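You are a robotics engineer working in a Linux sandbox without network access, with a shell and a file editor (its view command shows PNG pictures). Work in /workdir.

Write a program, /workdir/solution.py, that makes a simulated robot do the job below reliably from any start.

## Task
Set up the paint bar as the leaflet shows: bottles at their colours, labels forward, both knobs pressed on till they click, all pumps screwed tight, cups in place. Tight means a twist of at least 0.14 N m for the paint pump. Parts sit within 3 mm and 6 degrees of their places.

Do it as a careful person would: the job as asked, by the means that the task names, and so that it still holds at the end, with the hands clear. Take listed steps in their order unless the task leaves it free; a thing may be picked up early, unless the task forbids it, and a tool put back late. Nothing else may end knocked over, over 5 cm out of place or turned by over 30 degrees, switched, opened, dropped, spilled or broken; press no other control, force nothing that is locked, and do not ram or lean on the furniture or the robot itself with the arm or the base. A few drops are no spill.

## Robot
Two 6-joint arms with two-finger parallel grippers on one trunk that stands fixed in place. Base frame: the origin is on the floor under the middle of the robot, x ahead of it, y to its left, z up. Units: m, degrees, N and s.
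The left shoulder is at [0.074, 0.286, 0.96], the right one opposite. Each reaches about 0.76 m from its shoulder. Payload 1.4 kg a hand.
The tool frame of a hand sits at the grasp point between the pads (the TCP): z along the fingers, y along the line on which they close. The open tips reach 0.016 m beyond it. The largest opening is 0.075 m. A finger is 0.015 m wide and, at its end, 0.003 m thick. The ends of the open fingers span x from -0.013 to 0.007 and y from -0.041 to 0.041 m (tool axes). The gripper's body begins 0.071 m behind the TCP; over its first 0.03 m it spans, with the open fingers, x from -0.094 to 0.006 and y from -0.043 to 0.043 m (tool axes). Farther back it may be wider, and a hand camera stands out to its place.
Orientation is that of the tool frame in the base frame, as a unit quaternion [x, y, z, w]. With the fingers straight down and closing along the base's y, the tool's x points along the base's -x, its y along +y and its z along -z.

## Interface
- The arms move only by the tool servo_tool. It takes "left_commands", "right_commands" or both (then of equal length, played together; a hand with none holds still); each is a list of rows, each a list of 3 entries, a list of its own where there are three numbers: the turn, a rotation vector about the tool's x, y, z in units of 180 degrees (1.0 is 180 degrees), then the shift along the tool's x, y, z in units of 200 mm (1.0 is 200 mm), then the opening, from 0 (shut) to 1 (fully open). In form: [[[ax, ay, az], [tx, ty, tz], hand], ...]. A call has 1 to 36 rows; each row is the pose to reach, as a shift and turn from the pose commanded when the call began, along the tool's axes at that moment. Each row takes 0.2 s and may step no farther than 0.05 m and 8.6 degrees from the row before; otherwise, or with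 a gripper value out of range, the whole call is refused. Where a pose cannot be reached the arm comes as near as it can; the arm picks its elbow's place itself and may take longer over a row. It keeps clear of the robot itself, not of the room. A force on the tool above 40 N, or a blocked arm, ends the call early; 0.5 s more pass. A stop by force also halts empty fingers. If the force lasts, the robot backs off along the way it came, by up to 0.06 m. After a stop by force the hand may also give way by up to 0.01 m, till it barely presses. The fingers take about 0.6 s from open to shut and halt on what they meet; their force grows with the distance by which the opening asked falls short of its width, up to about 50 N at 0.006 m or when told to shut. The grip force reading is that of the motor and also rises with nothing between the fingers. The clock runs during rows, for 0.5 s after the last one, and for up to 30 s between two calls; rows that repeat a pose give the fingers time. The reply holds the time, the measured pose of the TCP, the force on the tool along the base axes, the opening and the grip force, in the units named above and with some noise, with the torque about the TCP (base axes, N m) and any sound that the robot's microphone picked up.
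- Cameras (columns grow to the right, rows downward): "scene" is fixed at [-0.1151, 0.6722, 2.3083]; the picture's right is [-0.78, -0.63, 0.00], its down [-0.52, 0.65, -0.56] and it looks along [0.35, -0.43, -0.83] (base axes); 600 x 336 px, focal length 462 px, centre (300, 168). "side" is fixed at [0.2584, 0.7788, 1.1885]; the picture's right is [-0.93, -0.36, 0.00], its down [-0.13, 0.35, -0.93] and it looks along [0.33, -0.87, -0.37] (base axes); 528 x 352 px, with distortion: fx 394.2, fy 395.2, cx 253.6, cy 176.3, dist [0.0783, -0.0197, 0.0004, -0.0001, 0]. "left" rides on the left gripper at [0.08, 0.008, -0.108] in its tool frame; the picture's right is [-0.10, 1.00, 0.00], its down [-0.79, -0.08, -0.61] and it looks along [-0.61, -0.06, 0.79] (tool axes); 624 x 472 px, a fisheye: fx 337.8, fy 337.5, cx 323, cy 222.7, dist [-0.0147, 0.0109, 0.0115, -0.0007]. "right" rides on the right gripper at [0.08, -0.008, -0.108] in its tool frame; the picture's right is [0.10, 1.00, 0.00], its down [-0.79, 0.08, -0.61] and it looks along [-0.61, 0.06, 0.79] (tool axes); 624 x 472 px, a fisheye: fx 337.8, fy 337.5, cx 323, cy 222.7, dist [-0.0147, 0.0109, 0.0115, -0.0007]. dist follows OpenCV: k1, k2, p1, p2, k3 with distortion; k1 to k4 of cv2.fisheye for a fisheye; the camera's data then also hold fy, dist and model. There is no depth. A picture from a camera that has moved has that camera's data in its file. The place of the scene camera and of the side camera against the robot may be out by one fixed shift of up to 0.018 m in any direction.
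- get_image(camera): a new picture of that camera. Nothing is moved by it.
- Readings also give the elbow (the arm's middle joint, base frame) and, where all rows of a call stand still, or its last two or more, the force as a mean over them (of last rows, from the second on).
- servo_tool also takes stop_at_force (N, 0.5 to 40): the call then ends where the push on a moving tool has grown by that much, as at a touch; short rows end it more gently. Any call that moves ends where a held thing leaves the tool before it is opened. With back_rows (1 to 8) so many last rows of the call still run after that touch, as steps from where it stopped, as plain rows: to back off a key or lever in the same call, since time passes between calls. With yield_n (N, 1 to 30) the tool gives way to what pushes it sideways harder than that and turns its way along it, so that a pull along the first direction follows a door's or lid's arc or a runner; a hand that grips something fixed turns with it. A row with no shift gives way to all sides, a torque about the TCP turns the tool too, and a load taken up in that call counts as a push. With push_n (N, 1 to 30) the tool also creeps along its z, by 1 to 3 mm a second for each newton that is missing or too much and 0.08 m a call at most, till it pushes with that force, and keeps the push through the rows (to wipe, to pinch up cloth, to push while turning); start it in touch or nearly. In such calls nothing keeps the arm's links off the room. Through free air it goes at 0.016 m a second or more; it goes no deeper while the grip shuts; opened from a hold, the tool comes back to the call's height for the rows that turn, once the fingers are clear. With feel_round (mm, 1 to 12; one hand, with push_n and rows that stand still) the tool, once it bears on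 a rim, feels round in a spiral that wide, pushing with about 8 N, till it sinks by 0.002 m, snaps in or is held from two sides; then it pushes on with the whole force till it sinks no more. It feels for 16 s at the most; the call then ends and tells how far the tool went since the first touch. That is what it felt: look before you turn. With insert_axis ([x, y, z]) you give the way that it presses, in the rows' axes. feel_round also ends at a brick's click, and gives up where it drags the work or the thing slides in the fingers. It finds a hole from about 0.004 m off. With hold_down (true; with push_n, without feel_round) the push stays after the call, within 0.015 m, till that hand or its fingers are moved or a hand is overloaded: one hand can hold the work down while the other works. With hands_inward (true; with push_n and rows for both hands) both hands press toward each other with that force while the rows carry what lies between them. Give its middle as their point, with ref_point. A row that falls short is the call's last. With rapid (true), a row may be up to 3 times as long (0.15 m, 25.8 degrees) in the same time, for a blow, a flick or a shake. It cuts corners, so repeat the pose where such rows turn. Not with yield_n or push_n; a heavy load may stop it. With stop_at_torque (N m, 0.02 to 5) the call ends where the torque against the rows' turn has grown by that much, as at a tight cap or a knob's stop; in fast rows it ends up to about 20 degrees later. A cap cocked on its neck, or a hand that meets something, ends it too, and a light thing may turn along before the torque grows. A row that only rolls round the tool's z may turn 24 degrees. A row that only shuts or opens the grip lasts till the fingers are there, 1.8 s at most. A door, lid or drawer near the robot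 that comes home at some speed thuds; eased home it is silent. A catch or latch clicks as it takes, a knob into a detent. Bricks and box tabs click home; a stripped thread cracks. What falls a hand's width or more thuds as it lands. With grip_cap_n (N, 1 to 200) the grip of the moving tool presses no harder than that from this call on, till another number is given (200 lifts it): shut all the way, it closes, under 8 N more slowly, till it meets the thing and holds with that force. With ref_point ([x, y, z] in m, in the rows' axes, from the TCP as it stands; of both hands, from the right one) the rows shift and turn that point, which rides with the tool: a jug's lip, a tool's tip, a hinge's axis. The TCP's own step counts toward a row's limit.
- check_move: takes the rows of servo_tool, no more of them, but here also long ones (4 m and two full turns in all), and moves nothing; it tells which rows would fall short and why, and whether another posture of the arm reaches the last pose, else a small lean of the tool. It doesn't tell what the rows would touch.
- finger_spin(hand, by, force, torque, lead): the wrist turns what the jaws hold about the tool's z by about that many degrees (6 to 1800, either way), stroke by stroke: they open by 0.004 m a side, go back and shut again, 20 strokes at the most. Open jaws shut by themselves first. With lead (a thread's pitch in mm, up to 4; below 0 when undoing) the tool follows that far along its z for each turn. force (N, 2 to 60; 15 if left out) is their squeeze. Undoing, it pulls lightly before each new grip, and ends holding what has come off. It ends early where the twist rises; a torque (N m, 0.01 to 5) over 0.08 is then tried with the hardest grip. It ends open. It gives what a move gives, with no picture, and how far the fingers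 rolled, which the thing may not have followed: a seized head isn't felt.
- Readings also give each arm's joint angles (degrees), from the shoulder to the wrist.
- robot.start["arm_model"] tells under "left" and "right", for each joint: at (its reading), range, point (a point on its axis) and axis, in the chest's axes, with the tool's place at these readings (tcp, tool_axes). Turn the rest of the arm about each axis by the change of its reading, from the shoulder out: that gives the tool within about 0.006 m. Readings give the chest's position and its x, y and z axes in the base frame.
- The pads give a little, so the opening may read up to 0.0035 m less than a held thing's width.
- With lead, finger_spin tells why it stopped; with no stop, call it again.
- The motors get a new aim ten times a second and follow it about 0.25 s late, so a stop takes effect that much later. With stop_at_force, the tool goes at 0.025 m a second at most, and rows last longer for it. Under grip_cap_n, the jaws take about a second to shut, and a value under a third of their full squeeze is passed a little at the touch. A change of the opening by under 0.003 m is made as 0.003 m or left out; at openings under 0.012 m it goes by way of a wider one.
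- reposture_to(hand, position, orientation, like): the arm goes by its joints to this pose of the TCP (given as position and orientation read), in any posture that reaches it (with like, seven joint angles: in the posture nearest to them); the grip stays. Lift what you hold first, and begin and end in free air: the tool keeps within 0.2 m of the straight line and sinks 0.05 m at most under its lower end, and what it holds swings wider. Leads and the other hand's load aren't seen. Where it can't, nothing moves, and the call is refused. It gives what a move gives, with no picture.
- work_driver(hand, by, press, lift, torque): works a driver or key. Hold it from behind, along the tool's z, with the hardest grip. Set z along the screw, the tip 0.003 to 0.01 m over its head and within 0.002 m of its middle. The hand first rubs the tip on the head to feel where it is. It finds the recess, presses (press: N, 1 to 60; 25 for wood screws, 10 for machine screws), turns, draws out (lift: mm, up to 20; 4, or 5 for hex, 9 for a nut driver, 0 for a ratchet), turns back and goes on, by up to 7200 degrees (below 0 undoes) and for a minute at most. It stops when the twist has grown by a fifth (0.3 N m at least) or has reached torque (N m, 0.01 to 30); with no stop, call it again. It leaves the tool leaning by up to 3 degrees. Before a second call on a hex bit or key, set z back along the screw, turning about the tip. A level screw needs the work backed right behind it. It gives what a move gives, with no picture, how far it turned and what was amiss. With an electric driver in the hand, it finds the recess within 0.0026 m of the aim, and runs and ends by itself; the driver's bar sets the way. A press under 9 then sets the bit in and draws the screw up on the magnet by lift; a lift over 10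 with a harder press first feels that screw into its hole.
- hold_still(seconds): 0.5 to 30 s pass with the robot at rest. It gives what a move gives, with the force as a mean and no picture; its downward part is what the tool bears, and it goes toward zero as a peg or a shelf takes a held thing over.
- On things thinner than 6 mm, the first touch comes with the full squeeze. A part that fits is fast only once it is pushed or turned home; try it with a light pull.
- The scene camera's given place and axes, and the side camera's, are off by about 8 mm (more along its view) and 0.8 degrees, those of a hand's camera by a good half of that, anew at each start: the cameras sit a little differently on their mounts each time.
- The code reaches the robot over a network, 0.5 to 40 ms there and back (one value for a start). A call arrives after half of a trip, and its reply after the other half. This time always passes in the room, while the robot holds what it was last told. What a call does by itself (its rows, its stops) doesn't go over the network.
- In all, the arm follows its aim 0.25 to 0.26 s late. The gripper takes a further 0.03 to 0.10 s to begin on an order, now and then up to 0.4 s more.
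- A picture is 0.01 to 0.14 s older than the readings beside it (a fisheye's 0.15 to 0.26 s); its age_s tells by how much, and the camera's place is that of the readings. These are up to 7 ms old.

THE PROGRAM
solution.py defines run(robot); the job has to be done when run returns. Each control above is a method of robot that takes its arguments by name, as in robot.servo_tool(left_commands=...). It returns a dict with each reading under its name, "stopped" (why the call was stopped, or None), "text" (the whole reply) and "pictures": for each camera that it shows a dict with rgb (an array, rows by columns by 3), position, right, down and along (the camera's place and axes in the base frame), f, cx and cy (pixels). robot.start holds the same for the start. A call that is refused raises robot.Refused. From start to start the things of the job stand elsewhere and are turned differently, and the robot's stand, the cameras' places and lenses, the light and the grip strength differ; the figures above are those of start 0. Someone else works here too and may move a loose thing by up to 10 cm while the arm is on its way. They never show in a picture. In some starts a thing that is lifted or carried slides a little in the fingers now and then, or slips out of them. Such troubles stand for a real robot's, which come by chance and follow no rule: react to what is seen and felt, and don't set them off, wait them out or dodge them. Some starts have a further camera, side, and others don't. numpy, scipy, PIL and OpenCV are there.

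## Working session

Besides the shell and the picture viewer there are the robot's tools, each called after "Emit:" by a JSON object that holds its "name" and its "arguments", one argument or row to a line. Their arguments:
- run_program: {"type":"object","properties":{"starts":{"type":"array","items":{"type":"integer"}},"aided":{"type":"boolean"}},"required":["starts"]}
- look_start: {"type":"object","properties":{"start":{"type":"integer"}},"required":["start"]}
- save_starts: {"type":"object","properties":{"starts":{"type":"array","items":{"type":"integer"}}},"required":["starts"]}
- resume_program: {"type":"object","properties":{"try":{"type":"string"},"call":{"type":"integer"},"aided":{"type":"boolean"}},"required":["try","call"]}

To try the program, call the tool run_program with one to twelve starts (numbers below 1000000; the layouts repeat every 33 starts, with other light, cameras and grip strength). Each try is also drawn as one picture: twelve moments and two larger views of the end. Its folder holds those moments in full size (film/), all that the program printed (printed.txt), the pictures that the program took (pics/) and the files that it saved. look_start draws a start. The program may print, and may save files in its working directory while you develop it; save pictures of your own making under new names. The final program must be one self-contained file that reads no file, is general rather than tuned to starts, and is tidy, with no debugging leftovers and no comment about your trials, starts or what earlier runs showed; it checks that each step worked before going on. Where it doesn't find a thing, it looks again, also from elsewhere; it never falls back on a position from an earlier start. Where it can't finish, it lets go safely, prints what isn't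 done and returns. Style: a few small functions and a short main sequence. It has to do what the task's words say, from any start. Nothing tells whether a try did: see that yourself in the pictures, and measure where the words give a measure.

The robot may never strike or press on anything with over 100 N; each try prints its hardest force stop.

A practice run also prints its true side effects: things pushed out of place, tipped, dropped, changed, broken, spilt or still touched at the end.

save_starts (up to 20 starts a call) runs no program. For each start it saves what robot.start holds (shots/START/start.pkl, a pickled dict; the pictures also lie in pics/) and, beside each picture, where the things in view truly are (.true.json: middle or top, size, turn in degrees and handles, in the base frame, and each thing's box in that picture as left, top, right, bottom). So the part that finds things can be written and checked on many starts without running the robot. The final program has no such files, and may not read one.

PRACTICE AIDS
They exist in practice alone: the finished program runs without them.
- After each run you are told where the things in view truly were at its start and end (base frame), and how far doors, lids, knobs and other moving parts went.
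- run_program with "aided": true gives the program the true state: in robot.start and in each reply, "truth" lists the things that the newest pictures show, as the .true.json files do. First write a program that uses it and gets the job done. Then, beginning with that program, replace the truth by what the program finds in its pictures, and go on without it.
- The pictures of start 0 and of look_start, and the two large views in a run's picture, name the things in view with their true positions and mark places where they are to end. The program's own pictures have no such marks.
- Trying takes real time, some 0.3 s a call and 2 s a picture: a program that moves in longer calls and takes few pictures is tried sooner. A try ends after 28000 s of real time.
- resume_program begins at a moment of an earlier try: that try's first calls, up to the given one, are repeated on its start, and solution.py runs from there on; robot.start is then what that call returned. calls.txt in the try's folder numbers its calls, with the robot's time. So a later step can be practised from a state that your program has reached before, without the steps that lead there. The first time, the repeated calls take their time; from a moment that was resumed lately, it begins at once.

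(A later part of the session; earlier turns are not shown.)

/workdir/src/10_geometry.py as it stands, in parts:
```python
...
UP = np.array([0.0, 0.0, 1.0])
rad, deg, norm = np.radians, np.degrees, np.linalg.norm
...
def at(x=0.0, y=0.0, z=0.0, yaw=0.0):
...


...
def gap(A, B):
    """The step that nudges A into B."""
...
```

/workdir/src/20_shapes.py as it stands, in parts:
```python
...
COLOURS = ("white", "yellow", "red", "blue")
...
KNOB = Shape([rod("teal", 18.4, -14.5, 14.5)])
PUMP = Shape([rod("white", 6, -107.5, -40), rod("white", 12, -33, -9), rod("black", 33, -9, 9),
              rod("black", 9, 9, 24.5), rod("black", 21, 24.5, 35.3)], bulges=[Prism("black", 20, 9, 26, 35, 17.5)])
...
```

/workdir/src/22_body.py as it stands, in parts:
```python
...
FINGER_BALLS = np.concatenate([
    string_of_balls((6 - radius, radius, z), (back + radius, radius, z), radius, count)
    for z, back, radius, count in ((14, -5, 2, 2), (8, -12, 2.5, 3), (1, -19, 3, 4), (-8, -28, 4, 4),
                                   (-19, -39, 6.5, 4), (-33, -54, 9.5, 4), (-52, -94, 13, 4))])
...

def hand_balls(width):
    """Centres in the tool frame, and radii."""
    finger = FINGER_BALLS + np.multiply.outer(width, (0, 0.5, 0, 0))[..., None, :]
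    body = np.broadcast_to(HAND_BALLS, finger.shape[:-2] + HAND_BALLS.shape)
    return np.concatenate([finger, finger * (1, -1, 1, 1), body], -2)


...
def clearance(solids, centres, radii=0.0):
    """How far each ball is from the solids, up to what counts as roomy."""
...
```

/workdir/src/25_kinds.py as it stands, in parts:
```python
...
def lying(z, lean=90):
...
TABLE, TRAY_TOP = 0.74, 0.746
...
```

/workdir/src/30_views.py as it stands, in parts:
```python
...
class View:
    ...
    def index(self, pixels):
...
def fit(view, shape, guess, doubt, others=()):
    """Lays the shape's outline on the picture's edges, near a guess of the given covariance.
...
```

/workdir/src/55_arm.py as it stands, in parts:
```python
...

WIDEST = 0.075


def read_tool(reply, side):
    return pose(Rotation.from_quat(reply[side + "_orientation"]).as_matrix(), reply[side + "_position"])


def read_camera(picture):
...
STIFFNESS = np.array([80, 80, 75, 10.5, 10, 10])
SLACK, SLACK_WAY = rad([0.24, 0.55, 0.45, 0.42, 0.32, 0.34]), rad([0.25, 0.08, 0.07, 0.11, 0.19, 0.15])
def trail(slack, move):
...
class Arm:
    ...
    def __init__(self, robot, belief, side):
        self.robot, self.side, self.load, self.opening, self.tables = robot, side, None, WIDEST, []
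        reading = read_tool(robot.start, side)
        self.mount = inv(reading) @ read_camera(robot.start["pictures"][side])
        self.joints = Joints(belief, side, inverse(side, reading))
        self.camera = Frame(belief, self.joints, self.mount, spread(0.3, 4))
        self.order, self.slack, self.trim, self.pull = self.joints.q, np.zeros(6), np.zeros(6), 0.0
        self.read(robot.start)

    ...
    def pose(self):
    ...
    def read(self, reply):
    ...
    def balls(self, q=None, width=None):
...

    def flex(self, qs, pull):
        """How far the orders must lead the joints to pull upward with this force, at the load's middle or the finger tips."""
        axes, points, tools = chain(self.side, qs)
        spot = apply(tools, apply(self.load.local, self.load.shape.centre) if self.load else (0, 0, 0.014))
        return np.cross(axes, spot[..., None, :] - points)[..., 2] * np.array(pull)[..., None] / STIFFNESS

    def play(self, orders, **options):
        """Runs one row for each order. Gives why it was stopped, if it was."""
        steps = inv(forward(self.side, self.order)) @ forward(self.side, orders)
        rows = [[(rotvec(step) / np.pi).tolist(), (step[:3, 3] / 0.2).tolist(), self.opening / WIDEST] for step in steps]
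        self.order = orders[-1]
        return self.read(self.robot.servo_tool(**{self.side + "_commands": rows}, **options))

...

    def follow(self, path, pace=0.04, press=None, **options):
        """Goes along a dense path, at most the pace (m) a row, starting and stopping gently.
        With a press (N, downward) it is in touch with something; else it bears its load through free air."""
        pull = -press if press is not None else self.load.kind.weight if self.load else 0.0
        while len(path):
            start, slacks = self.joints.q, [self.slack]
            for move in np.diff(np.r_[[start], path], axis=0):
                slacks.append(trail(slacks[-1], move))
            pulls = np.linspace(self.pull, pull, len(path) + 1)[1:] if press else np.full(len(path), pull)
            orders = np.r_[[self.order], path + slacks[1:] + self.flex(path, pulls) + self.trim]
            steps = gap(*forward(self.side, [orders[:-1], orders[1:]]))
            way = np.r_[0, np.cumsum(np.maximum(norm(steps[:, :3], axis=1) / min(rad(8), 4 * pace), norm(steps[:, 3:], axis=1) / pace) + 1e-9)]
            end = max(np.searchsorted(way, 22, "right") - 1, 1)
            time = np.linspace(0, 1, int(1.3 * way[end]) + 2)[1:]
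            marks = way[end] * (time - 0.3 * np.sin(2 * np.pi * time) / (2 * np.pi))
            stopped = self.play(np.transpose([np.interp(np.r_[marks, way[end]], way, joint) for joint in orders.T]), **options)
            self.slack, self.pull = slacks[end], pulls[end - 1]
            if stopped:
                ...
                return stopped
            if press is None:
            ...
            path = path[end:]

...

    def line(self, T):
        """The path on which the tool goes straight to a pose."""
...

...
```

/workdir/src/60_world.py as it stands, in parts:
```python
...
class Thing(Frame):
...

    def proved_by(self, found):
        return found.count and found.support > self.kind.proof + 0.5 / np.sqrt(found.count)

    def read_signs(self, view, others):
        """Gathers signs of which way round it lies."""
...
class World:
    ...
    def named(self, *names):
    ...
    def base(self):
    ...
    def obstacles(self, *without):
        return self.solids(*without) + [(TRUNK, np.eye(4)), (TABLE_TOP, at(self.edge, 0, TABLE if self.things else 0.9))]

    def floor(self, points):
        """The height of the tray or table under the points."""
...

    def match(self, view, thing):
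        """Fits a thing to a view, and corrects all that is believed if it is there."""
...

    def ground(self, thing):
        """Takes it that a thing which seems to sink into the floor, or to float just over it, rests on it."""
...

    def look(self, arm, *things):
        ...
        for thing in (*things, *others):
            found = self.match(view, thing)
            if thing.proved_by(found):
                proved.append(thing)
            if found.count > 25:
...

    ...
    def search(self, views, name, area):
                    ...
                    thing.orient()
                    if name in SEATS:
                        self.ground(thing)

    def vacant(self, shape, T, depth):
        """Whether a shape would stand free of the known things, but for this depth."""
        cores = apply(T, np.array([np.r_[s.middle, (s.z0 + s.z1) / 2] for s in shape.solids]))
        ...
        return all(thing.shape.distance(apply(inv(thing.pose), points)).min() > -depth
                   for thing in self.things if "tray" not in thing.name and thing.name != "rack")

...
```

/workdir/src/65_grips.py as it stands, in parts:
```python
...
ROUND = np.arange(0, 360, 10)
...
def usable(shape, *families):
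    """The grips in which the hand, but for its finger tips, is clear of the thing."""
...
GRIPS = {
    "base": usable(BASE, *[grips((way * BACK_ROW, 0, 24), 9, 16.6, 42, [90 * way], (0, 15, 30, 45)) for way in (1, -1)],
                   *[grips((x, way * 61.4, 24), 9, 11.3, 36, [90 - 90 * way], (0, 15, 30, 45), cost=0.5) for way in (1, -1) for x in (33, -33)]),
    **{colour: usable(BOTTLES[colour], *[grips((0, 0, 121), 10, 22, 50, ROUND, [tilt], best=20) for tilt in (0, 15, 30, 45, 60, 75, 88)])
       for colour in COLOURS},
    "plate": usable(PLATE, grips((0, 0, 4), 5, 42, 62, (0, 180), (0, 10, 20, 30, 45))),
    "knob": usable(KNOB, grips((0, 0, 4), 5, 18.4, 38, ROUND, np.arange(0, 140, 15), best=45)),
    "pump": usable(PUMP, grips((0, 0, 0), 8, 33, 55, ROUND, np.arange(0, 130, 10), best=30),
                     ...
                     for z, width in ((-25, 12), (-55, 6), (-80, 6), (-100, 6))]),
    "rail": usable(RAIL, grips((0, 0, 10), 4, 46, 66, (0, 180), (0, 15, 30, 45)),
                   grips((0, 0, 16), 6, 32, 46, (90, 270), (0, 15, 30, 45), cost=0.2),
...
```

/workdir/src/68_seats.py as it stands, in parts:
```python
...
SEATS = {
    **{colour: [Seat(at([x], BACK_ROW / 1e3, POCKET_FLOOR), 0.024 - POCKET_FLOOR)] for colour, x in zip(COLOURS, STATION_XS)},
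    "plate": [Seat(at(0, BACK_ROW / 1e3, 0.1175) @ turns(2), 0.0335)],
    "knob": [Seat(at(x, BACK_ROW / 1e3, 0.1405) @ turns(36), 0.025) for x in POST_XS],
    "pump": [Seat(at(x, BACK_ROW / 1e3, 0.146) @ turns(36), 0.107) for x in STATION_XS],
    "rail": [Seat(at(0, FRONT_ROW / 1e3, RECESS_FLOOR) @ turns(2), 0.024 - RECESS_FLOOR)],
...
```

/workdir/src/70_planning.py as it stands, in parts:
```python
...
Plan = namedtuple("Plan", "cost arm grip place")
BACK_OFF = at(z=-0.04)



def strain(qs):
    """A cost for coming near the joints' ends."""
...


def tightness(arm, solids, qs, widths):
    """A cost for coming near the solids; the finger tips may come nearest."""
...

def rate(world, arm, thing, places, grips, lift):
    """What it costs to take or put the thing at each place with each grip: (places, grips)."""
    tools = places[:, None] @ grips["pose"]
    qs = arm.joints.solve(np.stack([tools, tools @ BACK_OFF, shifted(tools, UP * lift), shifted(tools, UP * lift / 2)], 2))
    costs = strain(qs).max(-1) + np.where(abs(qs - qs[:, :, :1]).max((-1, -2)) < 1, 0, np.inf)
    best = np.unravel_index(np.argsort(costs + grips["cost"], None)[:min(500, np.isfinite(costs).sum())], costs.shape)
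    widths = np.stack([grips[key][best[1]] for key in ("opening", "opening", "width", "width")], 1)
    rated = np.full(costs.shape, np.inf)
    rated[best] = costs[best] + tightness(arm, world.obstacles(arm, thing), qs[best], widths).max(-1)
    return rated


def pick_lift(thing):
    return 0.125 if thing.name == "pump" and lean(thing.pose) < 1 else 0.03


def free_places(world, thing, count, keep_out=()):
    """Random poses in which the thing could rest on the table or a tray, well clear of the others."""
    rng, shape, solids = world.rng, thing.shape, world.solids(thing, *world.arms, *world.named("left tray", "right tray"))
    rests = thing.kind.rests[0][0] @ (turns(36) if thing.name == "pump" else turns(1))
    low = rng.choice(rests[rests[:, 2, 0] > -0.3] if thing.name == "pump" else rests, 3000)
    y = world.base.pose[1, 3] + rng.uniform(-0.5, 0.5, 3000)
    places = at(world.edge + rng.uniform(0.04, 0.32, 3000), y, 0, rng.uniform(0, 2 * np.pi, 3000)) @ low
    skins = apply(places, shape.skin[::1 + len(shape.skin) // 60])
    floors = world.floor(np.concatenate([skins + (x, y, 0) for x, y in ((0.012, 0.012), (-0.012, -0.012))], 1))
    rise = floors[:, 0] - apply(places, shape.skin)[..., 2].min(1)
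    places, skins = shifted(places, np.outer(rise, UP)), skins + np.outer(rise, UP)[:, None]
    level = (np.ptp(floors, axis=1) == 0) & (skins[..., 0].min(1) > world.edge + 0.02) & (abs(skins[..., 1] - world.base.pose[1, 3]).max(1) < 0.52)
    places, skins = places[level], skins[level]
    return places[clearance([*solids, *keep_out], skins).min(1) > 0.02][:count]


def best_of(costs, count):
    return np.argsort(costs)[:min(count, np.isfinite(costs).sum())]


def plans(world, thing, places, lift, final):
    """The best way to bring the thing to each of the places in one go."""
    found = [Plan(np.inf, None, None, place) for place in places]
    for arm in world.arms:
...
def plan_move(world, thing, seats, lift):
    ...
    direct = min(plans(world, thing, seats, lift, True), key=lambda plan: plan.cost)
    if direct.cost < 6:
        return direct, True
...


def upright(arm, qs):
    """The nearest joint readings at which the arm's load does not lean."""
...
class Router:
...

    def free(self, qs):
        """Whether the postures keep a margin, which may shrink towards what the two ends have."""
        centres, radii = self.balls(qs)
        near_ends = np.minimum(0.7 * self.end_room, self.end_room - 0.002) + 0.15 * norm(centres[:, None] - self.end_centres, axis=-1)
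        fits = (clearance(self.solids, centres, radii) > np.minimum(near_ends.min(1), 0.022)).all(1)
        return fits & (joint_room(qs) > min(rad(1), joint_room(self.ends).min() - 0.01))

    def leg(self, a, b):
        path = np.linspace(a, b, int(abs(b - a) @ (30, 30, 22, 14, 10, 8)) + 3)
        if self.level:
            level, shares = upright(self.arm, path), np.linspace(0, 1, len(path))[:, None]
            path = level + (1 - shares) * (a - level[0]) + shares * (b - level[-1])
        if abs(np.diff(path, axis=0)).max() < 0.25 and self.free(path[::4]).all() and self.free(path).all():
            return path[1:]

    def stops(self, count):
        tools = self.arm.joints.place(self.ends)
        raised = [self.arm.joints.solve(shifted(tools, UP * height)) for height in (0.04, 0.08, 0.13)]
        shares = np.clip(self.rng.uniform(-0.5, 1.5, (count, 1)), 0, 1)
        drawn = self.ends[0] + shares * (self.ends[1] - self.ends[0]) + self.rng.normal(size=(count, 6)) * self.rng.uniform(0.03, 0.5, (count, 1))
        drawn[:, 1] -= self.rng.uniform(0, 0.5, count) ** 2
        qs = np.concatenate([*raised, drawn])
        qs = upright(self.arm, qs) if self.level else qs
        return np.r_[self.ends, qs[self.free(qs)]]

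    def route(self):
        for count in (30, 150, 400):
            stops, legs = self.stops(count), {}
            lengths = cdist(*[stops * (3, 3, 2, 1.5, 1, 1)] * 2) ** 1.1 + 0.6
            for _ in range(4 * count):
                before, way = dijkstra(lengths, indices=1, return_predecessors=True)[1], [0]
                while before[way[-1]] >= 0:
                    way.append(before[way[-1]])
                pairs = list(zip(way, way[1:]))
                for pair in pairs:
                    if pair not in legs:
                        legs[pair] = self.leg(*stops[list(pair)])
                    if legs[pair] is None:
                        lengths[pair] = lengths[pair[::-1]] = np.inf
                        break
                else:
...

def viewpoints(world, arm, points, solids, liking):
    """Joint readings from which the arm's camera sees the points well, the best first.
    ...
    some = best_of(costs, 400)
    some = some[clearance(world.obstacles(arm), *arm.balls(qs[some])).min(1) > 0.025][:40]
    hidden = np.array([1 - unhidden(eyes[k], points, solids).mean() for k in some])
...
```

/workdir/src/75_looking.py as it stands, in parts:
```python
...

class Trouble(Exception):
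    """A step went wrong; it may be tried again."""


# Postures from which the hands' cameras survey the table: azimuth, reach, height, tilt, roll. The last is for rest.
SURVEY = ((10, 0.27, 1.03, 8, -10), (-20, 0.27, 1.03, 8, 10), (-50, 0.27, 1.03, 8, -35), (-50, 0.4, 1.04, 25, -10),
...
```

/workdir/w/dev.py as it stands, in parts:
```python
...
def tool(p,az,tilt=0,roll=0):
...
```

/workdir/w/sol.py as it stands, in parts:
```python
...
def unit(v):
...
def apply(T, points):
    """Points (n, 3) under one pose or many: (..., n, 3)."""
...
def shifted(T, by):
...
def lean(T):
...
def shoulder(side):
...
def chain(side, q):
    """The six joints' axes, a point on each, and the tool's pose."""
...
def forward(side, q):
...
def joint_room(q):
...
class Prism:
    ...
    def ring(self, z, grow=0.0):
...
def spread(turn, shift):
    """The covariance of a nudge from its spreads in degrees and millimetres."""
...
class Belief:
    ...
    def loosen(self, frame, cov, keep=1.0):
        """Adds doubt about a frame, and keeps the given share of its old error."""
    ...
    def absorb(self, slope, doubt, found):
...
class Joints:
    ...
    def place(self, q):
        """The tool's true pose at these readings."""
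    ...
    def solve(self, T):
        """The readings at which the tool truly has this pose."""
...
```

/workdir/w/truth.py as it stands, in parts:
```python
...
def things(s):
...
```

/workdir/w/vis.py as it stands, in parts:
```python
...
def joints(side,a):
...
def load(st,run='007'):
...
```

View /workdir/w/a.png

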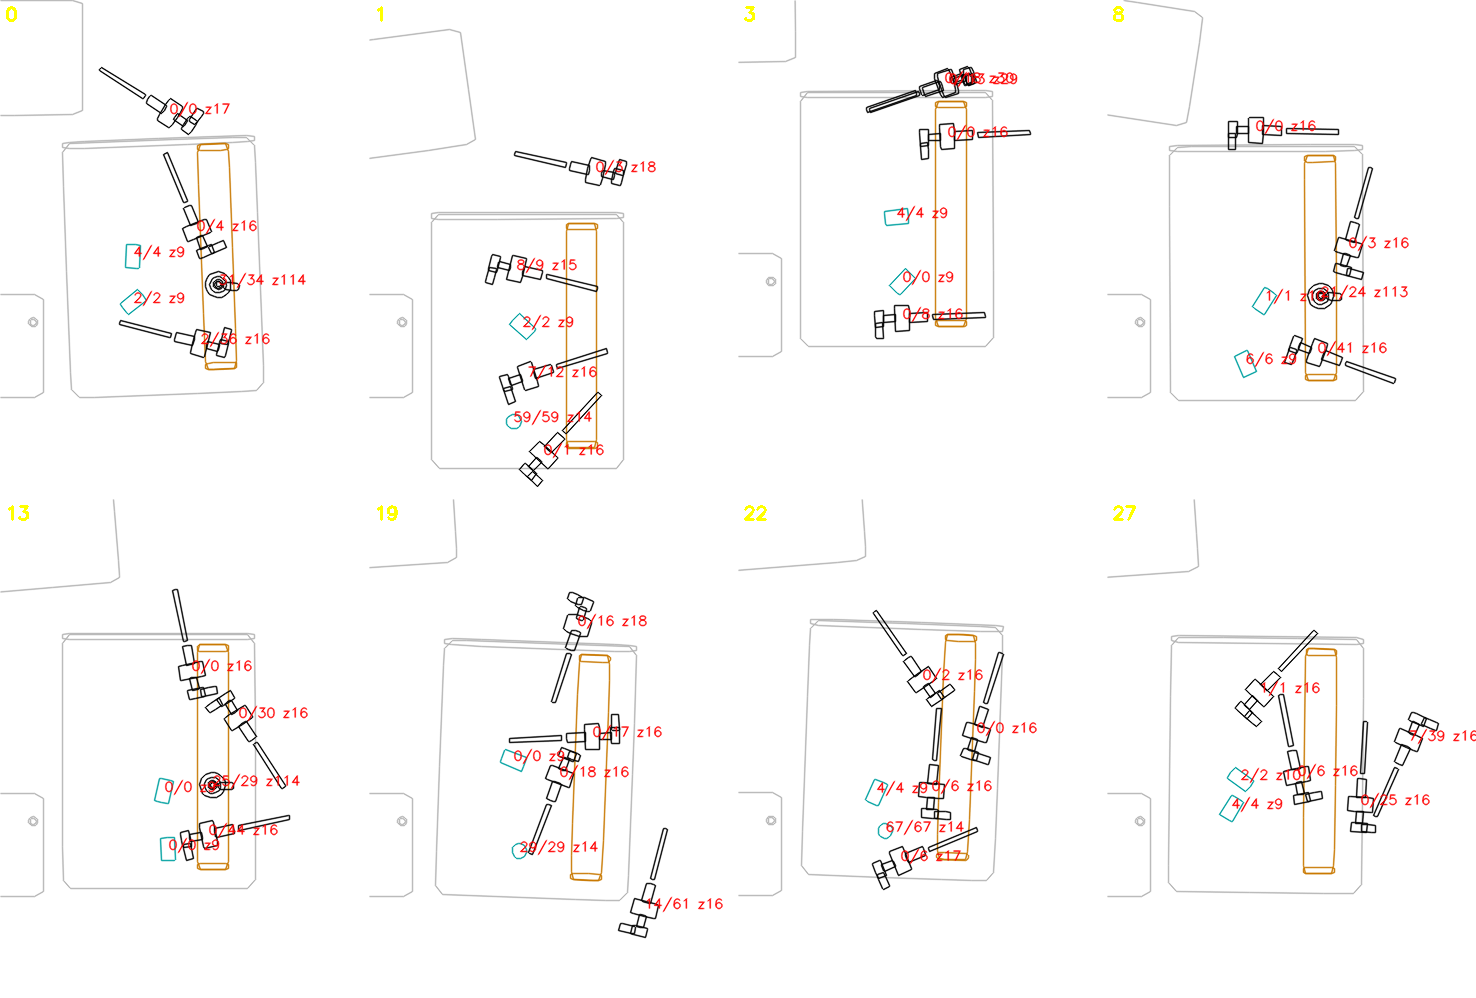

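```bash
cd /workdir; python - <<'E'
import re
def sub(f,a,b):
    s=open(f).read(); assert s.count(a)==1,(f,a,s.count(a)); open(f,'w').write(s.replace(a,b))
f='src/55_arm.py'
s=open(f).read()
a=s.index('    def flex(self'); b=s.index('    def play(self')
s=s[:a]+'''    def flex(self, qs, push=None, spot=None):
        """How far the orders must lead the joints to bear the load, and to push with a force at a spot of the tool."""
        axes, points, tools = chain(self.side, qs)
        middle = apply(self.load.local, self.load.shape.centre) if self.load else np.zeros(3)
        forces = [(middle, UP * self.load.kind.weight if self.load else 0 * UP), (middle if spot is None else spot, 0 * UP if push is None else push)]
        return sum(np.cross(axes, apply(tools, where)[..., None, :] - points) @ force for where, force in forces) / STIFFNESS

'''+s[b:]
a=s.index('    def follow(self'); b=s.index('    def line(self')
s=s[:a]+'''    def follow(self, path, pace=0.04, push=None, spot=None, **options):
        """Goes along a dense path, at most the pace (m) a row, starting and stopping gently.
        With a push (N) it is in touch with something; else it goes through free air."""
        while len(path):
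            slacks = [self.slack]
            for move in np.diff(np.r_[[self.joints.q], path], axis=0):
                slacks.append(trail(slacks[-1], move))
            orders = np.r_[[self.order], path + slacks[1:] + self.flex(path, push, spot) + self.trim]
            steps = gap(*forward(self.side, [orders[:-1], orders[1:]]))
            way = np.r_[0, np.cumsum(np.maximum(norm(steps[:, :3], axis=1) / min(rad(8), 4 * pace), norm(steps[:, 3:], axis=1) / pace) + 1e-9)]
            end = max(np.searchsorted(way, 22, "right") - 1, 1)
            time = np.linspace(0, 1, min(int(1.3 * way[end]) + 2, 35))[1:]
            marks = way[end] * (time - 0.3 * np.sin(2 * np.pi * time) / (2 * np.pi))
            stopped = self.play(np.transpose([np.interp(np.r_[marks, way[end]], way, joint) for joint in orders.T]), **options)
            self.slack = slacks[end]
            if stopped:
                self.order = self.joints.q + self.slack + self.flex(self.joints.q) + self.trim
                return stopped
            if push is None:
                self.learn(path[end - 1] - self.joints.q)
            path = path[end:]

    def learn(self, short):
        """Puts down what a move through free air fell short by to slack, and the rest to trim."""
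        slack = np.clip(self.slack + 0.77 * short, -SLACK, SLACK)
        bound = SLACK + 0.4 * abs(self.flex(self.joints.q))
        self.slack, self.trim = slack, np.clip(self.trim + short + self.slack - slack, -bound, bound)

'''+s[b:]
s=s.replace("self.order, self.slack, self.trim, self.pull = self.joints.q, np.zeros(6), np.zeros(6), 0.0","self.order, self.slack, self.trim = self.joints.q, np.zeros(6), np.zeros(6)")
open(f,'w').write(s)
E
grep -n "trim=" runs/013_start13/log.txt | sed 's/.*rows=\([0-9]*\).* err=/\1 /' | awk 'NR%2==0' | head -70; cat runs/013_start13/calls.txt | head -5; grep -m3 -n "allow" runs/013_start13/log.txt | cut -c1-600
```

```text
5 [ 0.3 -1.4  0. ] 0.5 trim=[ 0.  -0.1  0.   0.  -0.1 -0.1] 
10 [-0.6 -0.5  0.4] 0.3 trim=[-0.  -0.2  0.1 -0.  -0.2  0.1] 
6 [ 0.8 -1.2  1.5] 0.3 trim=[ 0.  -0.2  0.2 -0.1 -0.2  0. ] 
8 [-1.1  0.7  0.1] 0.6 trim=[ 0.1 -0.2  0.2 -0.2 -0.1  0.3] 
8 [-1.3  0.7  0.1] 0.3 trim=[ 0.  -0.1 -0.1 -0.  -0.  -0.2] 
10 [-0.  -0.4  0.7] 0.5 trim=[-0.1 -0.  -0.   0.1 -0.1 -0. ] 
7 [-0.1  0.9  1. ] 0.1 trim=[-0.1 -0.   0.  -0.1 -0.1  0. ] 
8 [-0.9 -1.   0.2] 0.3 trim=[-0.1 -0.   0.  -0.1 -0.1 -0. ] 
8 [-0.2  0.2  0.4] 0.1 trim=[ 0.  -0.   0.1 -0.1  0.   0.2] 
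3 [ 0.1  0.4 -1.2] 0.4 trim=[-0.1  0.2  0.2 -0.2 -0.   0. ] 
2 [-2.1  0.7 -2.2] 0.7 trim=[-0.   0.3  0.  -0.1 -0.   0. ] 
18 [-99.7   6.1   2.7] 24.6 trim=[-0.   0.3  0.  -0.1 -0.   0. ] P0.0
5 [-2.5  0.3 -3.9] 1.0 trim=[ 0.  -0.5  0.1 -0.2 -0.   0.1] 
11 [-1.3 -1.1  1.8] 0.7 trim=[ 0.1 -0.3  0.   0.   0.1  0.1] 
10 [-0.7 -0.3  0.6] 0.2 trim=[ 0.1 -0.   0.1 -0.2 -0.2  0.2] 
3 [-0.6  0.1  0.4] 0.5 trim=[-0.   0.1  0.1 -0.3 -0.2  0.1] 
9 [-82.6   4.   -1.2] 18.2 trim=[-0.   0.1  0.1 -0.3 -0.2  0.1] P0.0
4 [-0.5  1.6 -1.8] 0.7 trim=[-0.  -0.3  0.2 -0.3 -0.1  0.1] 
14 [-0.7 -0.5  1.7] 0.3 trim=[ 0.  -0.3  0.3 -0.3 -0.1  0. ] 
11 [-0.6 -0.6 -0.2] 0.2 trim=[-0.  -0.   0.2 -0.2 -0.1 -0. ] 
3 [-0.8  0.3 -0.5] 0.2 trim=[-0.   0.1  0.1 -0.1  0.  -0. ] 
5 [-35.9   2.3  -0.1] 7.9 trim=[-0.   0.1  0.1 -0.1  0.  -0. ] P0.0
4 [-1.7  1.  -2.5] 0.5 trim=[-0.  -0.2 -0.2 -0.   0.1  0. ] 
3 [0.4 1.2 5.1] 0.7 trim=[ 0.1  0.5 -0.5  0.1  0.1  0. ] 
3 [ 0.8  0.3 -0.6] 0.2 trim=[ 0.   0.4 -0.3 -0.  -0.   0. ] 
7 [1.1 0.8 3.6] 0.4 trim=[-0.1 -0.4  0.3  0.  -0.   0. ] 
26 [-2.7 -0.1  0.1] 0.1 trim=[-0.   0.4 -0.1 -0.  -0.1  0.1] 
2 [-0.2  0.1 -1. ] 0.3 trim=[-0.1 -0.1  0.4 -0.4 -0.2 -0.1] 
2 [ 0.4 -0.2  0.1] 0.2 trim=[-0.1 -0.1  0.3 -0.4  0.   0.1] 
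7 [-0.5  1.4  0.8] 0.5 trim=[-0.  -0.1  0.3 -0.3  0.1 -0. ] P-2.7
8 [-0.6  0.5  2.3] 0.4 trim=[-0.  -0.1  0.3 -0.3  0.1 -0. ] P1.0
26 [-0.  -0.4 -0.1] 0.4 trim=[ 0.   0.4 -0.1  0.   0.2  0.2] 
10 [-0.8  0.9  3.4] 0.6 trim=[-0.   0.6 -0.2 -0.   0.3  0.1] 
11 [ 0.3 -0.9  1.5] 0.1 trim=[-0.1 -0.1 -0.1 -0.2  0.2  0.1] 
3 [0.1 1.6 1. ] 0.4 trim=[-0.1  0.3 -0.1 -0.2  0.2 -0.2] 
3 [ 0.2 -0.6 -2.1] 0.2 trim=[-0.1  0.5 -0.1  0.   0.1 -0.1] 
3 [ 0.   0.6 -0.1] 0.2 trim=[-0.1 -0.5  0.  -0.1  0.2 -0. ] 
9 [ 0.  -0.3 -0.8] 0.4 trim=[-0.  -0.1 -0.3  0.2  0.  -0. ] 
22 [0.4 2.1 1.3] 0.2 trim=[-0.   0.4 -0.   0.  -0.1  0.1] 
2 [-2.4  0.9 -1.9] 0.6 trim=[-0.   0.   0.1 -0.1  0.   0. ] 
2 [ 1.1 -0.1  1.1] 0.1 trim=[ 0.   0.   0.5 -0.3  0.  -0. ] 
2 [-2.   0.4 -0.9] 0.3 trim=[ 0.   0.   0.1 -0.2 -0.  -0. ] 
7 [ 2.3 -1.1  6.1] 1.0 trim=[ 0.   0.   0.2 -0.2 -0.  -0. ] P-2.7
2 [ 0.8 -0.5 -0.6] 0.3 trim=[ 0.  -0.   0.2 -0.2 -0.   0. ] 
2 [ 1.5 -1.1  1.9] 0.4 trim=[ 0.   0.   0.2 -0.2  0.   0. ] 
5 [ 0.4 -0.2  0.4] 0.3 trim=[ 0.   0.   0.2 -0.2  0.  -0. ] P-2.7
6 [-0.3  0.2  1.3] 0.1 trim=[ 0.   0.   0.2 -0.2  0.  -0. ] P1.0
22 [-2.6  1.3 -3.2] 1.2 trim=[ 0.   0.1 -0.1 -0.1 -0.  -0.1] 
15 [-1.2  1.4  4.8] 0.5 trim=[ 0.   0.5 -0.5 -0.2  0.1 -0.1] 
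2 [0.2 0.2 0.5] 0.2 trim=[ 0.   0.6 -0.4  0.3  0.  -0.1] 
2 [0.2 1.6 0.8] 0.3 trim=[-0.1  0.5 -0.4  0.3  0.  -0.1] 
3 [0.9 1.1 4.2] 0.5 trim=[-0.1 -0.4 -0.5  0.3  0.1  0. ] 
5 [ 2.  -0.2  5.8] 0.8 trim=[-0.1  0.1 -0.3  0.6 -0.4 -0.5] 
4 [-1.2  0.6  3.8] 0.4 trim=[-0.1  0.3  0.1 -0.2 -0.3 -0.4] P0.5
4 [-1.1  1.3  1.7] 0.7 trim=[-0.  -0.3 -0.2  0.1  0.3  0. ] 
3 [-1.7 -0.8 -2.4] 0.5 trim=[-0.1  0.3 -0.2  0.1  0.2  0.1] 
3 [ 1.8 -0.7  0.1] 0.3 trim=[-0.   0.2 -0.1  0.1  0.1 -0. ] 
5 [-0.5  1.4 -4.9] 0.5 trim=[ 0.  -0.5 -0.2  0.3  0.1 -0. ] 
6 [ 2.2  0.9 -0.6] 0.6 trim=[-0.1 -0.3  0.2 -0.  -0.   0. ] 
3 [ 0.2 -0.5  1.2] 0.3 trim=[-0.1 -0.3  0.2 -0.  -0.  -0. ] 
2 [ 1.  -1.   1.2] 0.6 trim=[ 0.   0.1  0.1 -0.2  0.2  0.1] 
2 [ 0.1  0.2 -0.6] 0.2 trim=[-0.   0.1  0.1 -0.1  0.1 -0.1] 
3 [ 0.6  0.2 -0.9] 0.2 trim=[-0.   0.1  0.1 -0.1  0.1 -0.1] P-2.7
5 [-1.4 -0.3 -2.9] 0.4 trim=[ 0.  -0.2 -0.1 -0.  -0.  -0. ] 
3 [0.2 0.4 0.8] 0.0 trim=[-0.  -0.2 -0.1 -0.1 -0.  -0.1] 
4 [-1.2 -1.4 -2.3] 0.6 trim=[ 0.   0.5 -0.3 -0.1  0.3  0.3] 
2 [0.4 0.1 0.3] 0.4 trim=[ 0.1  0.2 -0.3 -0.   0.2  0.2] 
2 [-0.7 -0.5 -1.2] 0.6 trim=[-0.   0.4 -0.2 -0.  -0.1 -0. ] 
1 2.4 s servo_tool
2 3.9 s servo_tool
3 5.6 s servo_tool
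4 6.3 s servo_tool
5 6.3 s get_image
```

```bash
cd /workdir; python - <<'E'
def sub(f,a,b):
    s=open(f).read(); assert s.count(a)==1,(f,a,s.count(a)); open(f,'w').write(s.replace(a,b))
def between(f,a,b,new):
    s=open(f).read(); i=s.index(a); j=s.index(b,i) if b else len(s); open(f,'w').write(s[:i]+new+s[j:])
f='src/55_arm.py'
between(f,'    def learn(self','    def line(self','''    def learn(self, short):
        """Puts down what a move through free air fell short by to slack, then to trim, and the rest to a misjudged order."""
        slack = np.clip(self.slack + 0.77 * short, -SLACK, SLACK)
        trim, bound = self.trim + short + self.slack - slack, SLACK + 0.4 * abs(self.flex(self.joints.q))
        self.slack, self.trim = slack, np.clip(trim, -bound, bound)
        self.order = self.order + self.trim - trim

''')
sub(f,'''        while len(path):
            slacks''','''        if joint_room(path).min() < min(-rad(1.5), joint_room(self.joints.q) - 0.01):
            raise Trouble(f"the {self.side} arm cannot reach")
        while len(path):
            slacks''')
sub(f,'''WIDEST = 0.075

''','''WIDEST = 0.075


class Trouble(Exception):
    """A step went wrong; it may be tried again."""

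''')
sub('src/75_looking.py','''class Trouble(Exception):
    """A step went wrong; it may be tried again."""


''','')

f='src/60_world.py'
between(f,'    def match(self','    def ground(self','''    def match(self, view, thing, slips=(0,)):
        """Fits a thing to a view, and corrects all that is believed if it is there.
        With slips, it is tried whether it fits better for having moved by about so many millimetres."""
        eye = view.arm.camera
        view.camera = eye.pose
        slope = thing.slope(thing.pose[:3, 3]) - eye.slope(thing.pose[:3, 3])
        depth = np.r_[0, 0, 0, thing.middle - eye.pose[:3, 3]] * 0.00025 / np.median(thing.shape.half)
        doubt = self.belief.doubt(slope) + spread(0.04, 0.15) + np.outer(depth, depth)
        others = view.screens + self.solids(thing, *self.arms)
        fits = [fit(view, thing.shape, thing.pose, doubt + thing.play(slip), others) for slip in slips]
        best = np.argmax([each.support - (0.04 + 0.4 / np.sqrt(each.count + 1)) * rank for rank, each in enumerate(fits)])
        if thing.proved_by(fits[best]):
            self.belief.loosen(thing, thing.play(slips[best]))
            self.belief.absorb(slope, doubt + thing.play(slips[best]), fits[best])
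            view.camera = eye.pose
            thing.read_signs(view, others)
        return fits[best]

''')
sub(f,'''    def proved_by(self''','''    def play(self, slip):
        """The doubt that comes of a slip by so many millimetres: any way in a hand, else on its floor."""
        turn = slip * min(0.04 / norm(self.shape.half), 1.0)
        if isinstance(self.parent, Joints) or self.name in ("knob", "pump"):
            return spread(turn, slip)
        return spread(turn * np.array([0.1, 0.1, 1]), slip * np.array([1, 1, 0.1]))

    def proved_by(self''')
sub(f,"            found = self.match(view, thing)\n            if thing.proved_by(found):\n                proved","            found = self.match(view, thing, (0, 3, 10) if thing in things else (0,))\n            if thing.proved_by(found):\n                proved")
sub(f,"at(self.edge, 0, TABLE if self.things else 0.9))]","at(self.edge, 0, TABLE if len(self.named(*COLOURS)) == 4 else 0.9))]")
sub(f,'''                    if name in SEATS:
                        self.ground(thing)
''','''                    if name in SEATS:
                        self.ground(thing)
                    if not self.vacant(kind.shape, thing.pose, 0.006, thing):
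                        self.things.remove(thing)
''')
sub(f,'def vacant(self, shape, T, depth):','def vacant(self, shape, T, depth, itself=None):')
sub(f,'if "tray" not in thing.name and thing.name != "rack")','if "tray" not in thing.name and thing.name != "rack" and thing is not itself)')

f='src/65_grips.py'
between(f,'    "knob": usable','    "rail": usable','''    "knob": usable(KNOB, *[grips((0, 0, 3), depth, 18.4, 36, ROUND, np.arange(0, 140, 15), best=45, cost=cost) for depth, cost in ((6.5, 0), (3.5, 0.5))]),
    "pump": usable(PUMP, *[grips((0, 0, z), depth, 33, 50, ROUND, np.arange(0, 130, 10), best=30, cost=cost) for z, depth, cost in ((0, 9, 0), (2, 4, 0.4))],
                   *[grips((0, 0, z), 4.5, width, width + 18, ROUND, np.arange(30, 151, 15), best=90, cost=cost, final=False)
                     for z, width, cost in ((-22, 12, 0.5), (-55, 6, 1), (-78, 6, 1.2), (-100, 6, 1.5), (30, 21, 1))],
                   grips((-12, 0, 0), 4, 18, 28, ROUND, [90], (90, 270), best=90, cost=1, final=False)),
''')

f='src/70_planning.py'
between(f,'BACK_OFF = at','def strain','BACK_OFF = at(z=-0.04)\n\n\n')
between(f,'def rate(world','def best_of','''def rate(world, arm, thing, places, grips, lift):
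    """What it costs to take or put the thing at each place with each grip: (places, grips)."""
    rated, tools = np.full((len(places), len(grips)), np.inf), places[:, None] @ grips["pose"]
    outermost = hand_balls(grips["opening"])[:, OUTERMOST]
    lowest = ((outermost[..., :3] * tools[..., None, 2, :3]).sum(-1) - outermost[..., 3]).min(-1) + tools[..., 2, 3]
    some = np.argwhere((lowest > TABLE) & (joint_room(arm.joints.solve(tools)) > 0))
    tools, grips = tools[tuple(some.T)], grips[some[:, 1]]
    qs = arm.joints.solve(np.stack([tools, tools @ BACK_OFF, shifted(tools, UP * lift), shifted(tools, UP * lift / 2)], 1))
    costs = strain(qs).max(-1) + np.where(abs(qs - qs[:, :1]).max((-1, -2)) < 1, 0, np.inf)
    widths, solids = np.stack([grips[key] for key in ("opening", "opening", "width", "width")], 1), world.obstacles(arm, thing)
    order = best_of(costs + grips["cost"], 2400)
    for part in np.split(order, np.arange(300, len(order), 300)):
        if len(part) and np.isfinite(rated).sum() < 150:
            rated[tuple(some[part].T)] = costs[part] + tightness(arm, solids, qs[part], widths[part]).max(-1)
    return rated


def pick_lift(thing):
    """How far a thing is raised straight up: a pump that hangs must clear its hole."""
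    if thing.name == "pump" and lean(thing.pose) < 1:
        return 0.125
    return 0.01 if thing.name in ("pump", "knob") else 0.03


def free_places(world, thing, count):
    """Random poses in which the thing could rest on the table or a tray, well clear of the others."""
    rng, shape, middle = world.rng, thing.shape, world.base.pose[1, 3]
    rests = lying(0) @ at(yaw=rad([-61, 61])) if thing.name == "pump" else np.array([group[0] for group in thing.kind.rests])
    places = at(world.edge + rng.uniform(0.04, 0.32, 3000), middle + rng.uniform(-0.5, 0.5, 3000), 0, rng.uniform(0, 7, 3000)) @ rng.choice(rests, 3000)
    skins = apply(places, shape.skin[::1 + len(shape.skin) // 60])
    floors = world.floor(np.concatenate([skins + (x, y, 0) for x, y in ((0.012, 0.012), (-0.012, -0.012))], 1))
    rise = np.outer(floors[:, 0] - apply(places, shape.skin)[..., 2].min(1), UP)
    places, skins = shifted(places, rise), skins + rise[:, None]
    level = (np.ptp(floors, axis=1) == 0) & (skins[..., 0].min(1) > world.edge + 0.02) & (abs(skins[..., 1] - middle).max(1) < 0.52)
    solids = world.solids(thing, *world.arms, *world.named("left tray", "right tray"))
    return places[level][clearance(solids, skins[level]).min(1) > 0.02][:count]


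''')
between(f,'    def free(self','def viewpoints','''    def free(self, qs):
        """Whether the postures keep a margin, which may shrink towards what the two ends have."""
        centres, radii = self.balls(qs)
        near_ends = np.minimum(0.7 * self.end_room, self.end_room - 0.002) + 7 * self.margin * norm(centres[:, None] - self.end_centres, axis=-1)
        fits = (clearance(self.solids, centres, radii) > np.minimum(near_ends.min(1), self.margin)).all(1)
        return fits & (joint_room(qs) > min(rad(1), joint_room(self.ends).min() - 0.01))

    def leg(self, a, b):
        path = np.linspace(a, b, int(abs(b - a) @ (30, 30, 22, 14, 10, 8)) + 3)
        if self.level:
            level, shares = upright(self.arm, path), np.linspace(0, 1, len(path))[:, None]
            path = level + (1 - shares) * (a - level[0]) + shares * (b - level[-1])
        if abs(np.diff(path, axis=0)).max() < 0.25 and self.free(path[::4]).all() and self.free(path).all():
            return path[1:]

    def stops(self, count):
        """The two ends, postures raised and drawn back from them, and random ones in between."""
        tools = self.arm.joints.place(self.ends)
        inward = unit((shoulder(self.arm.side) - tools[:, :3, 3]) * (1, 1, 0))
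        near = [shifted(tools, UP * up + inward * back) for up in (0.04, 0.08, 0.13) for back in (0, up / 2)] + [tools @ at(z=-back) for back in (0.04, 0.09)]
        shares = np.clip(self.rng.uniform(-0.5, 1.5, (count, 1)), 0, 1)
        drawn = self.ends[0] + shares * (self.ends[1] - self.ends[0]) + self.rng.normal(size=(count, 6)) * self.rng.uniform(0.03, 0.5, (count, 1))
        drawn[:, 1] -= self.rng.uniform(0, 0.5, count) ** 2
        qs = np.r_[self.arm.joints.solve(np.concatenate(near)), drawn]
        qs = upright(self.arm, qs) if self.level else qs
        return np.r_[self.ends, qs[self.free(qs)]]

    def route(self):
        for count, self.margin in ((30, 0.022), (120, 0.018), (120, 0.011), (300, 0.006)):
            stops, legs = self.stops(count), {}
            lengths = cdist(*[stops * (3, 3, 2, 1.5, 1, 1)] * 2) ** 1.1 + 0.6
            for _ in range(3 * count):
                before, way = dijkstra(lengths, indices=1, return_predecessors=True)[1], [0]
                while before[way[-1]] >= 0:
                    way.append(before[way[-1]])
                pairs = list(zip(way, way[1:]))
                for pair in pairs:
                    if pair not in legs:
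                        legs[pair] = self.leg(*stops[list(pair)])
                    if legs[pair] is None:
                        lengths[pair] = lengths[pair[::-1]] = np.inf
                        break
                else:
                    if pairs:
                        return [legs[pair] for pair in pairs]
                    break


''')
sub(f,'if direct.cost < 6:','if direct.cost < 7:')
sub(f,'def viewpoints(world, arm, points, solids, liking):','def viewpoints(world, arm, points, solids, liking, keep_out):')
sub(f,'clearance(world.obstacles(arm), *arm.balls(qs[some]))','clearance([*world.obstacles(arm), *keep_out], *arm.balls(qs[some]))')
sub('src/22_body.py','''

def hand_balls(width):''','''OUTERMOST = [1, 24, 26, 49, -1, -2]


def hand_balls(width):''')
E
cd w; python - <<'E'
from vis import *
print(len(FINGER_BALLS)); print(1e3*hand_balls(0.03)[OUTERMOST]); print({k:len(v) for k,v in GRIPS.items()})
for a in (-61,61):
    T=lying(0)@at(yaw=rad(a)); s=[apply(T,np.r_[p.ring(p.z0),p.ring(p.z1)])[:,2].min() for p in PUMP.bulk]; print(1e3*np.array(s))
E
python t21.py; python t20.py 0.4
```

```text
25
[[  -3.   17.   14.    2.]
 [ -81.   28.  -52.   13.]
 [  -3.  -17.   14.    2.]
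 [ -81.  -28.  -52.   13.]
 [  84.    8. -118.   20.]
 [  84.   -8. -118.   20.]]
{'base': 20, 'white': 404, 'yellow': 404, 'red': 404, 'blue': 404, 'plate': 16, 'knob': 1440, 'pump': 3616, 'rail': 58, 'cup': 72}
[ -2.96  -5.99 -16.42  -4.47 -10.41 -16.06]
[ -2.96  -5.99 -16.42  -4.47 -10.41 -16.06]
0 {'base': 20, 'white': 404, 'yellow': 404, 'red': 404, 'blue': 404, 'plate': 16, 'knob': 1440, 'pump': 3616, 'rail': 58, 'cup': 72}
0 5s wh:l2.4/t59 ye:l1.4/t29 re:l3.0/t75 bl:l1.8/t45 pl:r2.1/t10 kn>r2.8/t15 kn>r2.9/t15 kn>r2.8/t15 kn:r2.9/t59 pu>r3.2/t34 pu:r2.7/t59 pu>r2.2/t17 pu:r3.1/t80 pu:r1.8/t29 pu>r3.3/t50 pu>r2.2/t20 pu:r2.6/t50 ra:l4.0/t15 cu:l1.3/t8 cu:l1.4/t8 cu:l1.6/t8 cu>l1.3/t8 cu:r2.3/t8
1 3s wh:l1.5/t29 ye:l1.4/t29 re:l1.5/t29 bl:l1.6/t29 pl:r2.0/t10 kn:l1.7/t45 kn>r3.3/t0 kn:r2.3/t59 pu:r2.6/t70 pu>r2.9/t30 pu:r3.0/t70 pu:r2.4/t70 pu>r5.9/t30 pu:r3.4/t59 ra:r3.6/t15 cu:l1.3/t8 cu:l1.4/t8 cu:l1.4/t8 cu:l1.8/t8
3 3s wh>l1.9/t45 wh:l1.6/t29 ye:l1.5/t29 re>l2.6/t75 re:r1.5/t29 bl:l2.1/t59 pl:r1.9/t20 knob NONE kn>r4.0/t15 kn:r3.1/t59 pu:r2.9/t70 pump NONE pump NONE pump NONE rail NONE cu:l1.3/t8 cu:l1.4/t8 cu:l1.9/t8 cu>l1.3/t8 cu>l1.3/t8 cu>l1.3/t8
8 3s wh:l1.9/t45 ye:l1.4/t29 re:l2.2/t59 bl:l1.9/t45 pl:r1.6/t10 kn:r3.4/t45 kn:r2.8/t59 pu:r1.8/t29 pu>r5.4/t55 pu>r3.5/t40 pu:r3.3/t80 pu>r3.3/t15 pu:r2.4/t70 pump NONE ra>l3.0/t0 ra:l3.5/t15 cu:l1.3/t8 cu:l1.4/t8 cu:l1.6/t8 cu>l1.3/t8 cu:r2.1/t8Traceback (most recent call last):
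  File "/workdir/w/t20.py", line 13, in <module>
    P=[(plan_move(W,th,W.base.pose@seat.poses,seat.depth+0.012),th) for th in todo[:1]]; (p,fin),th=P[0]
                                                                                                    ~^^^
IndexError: list index out of range
```

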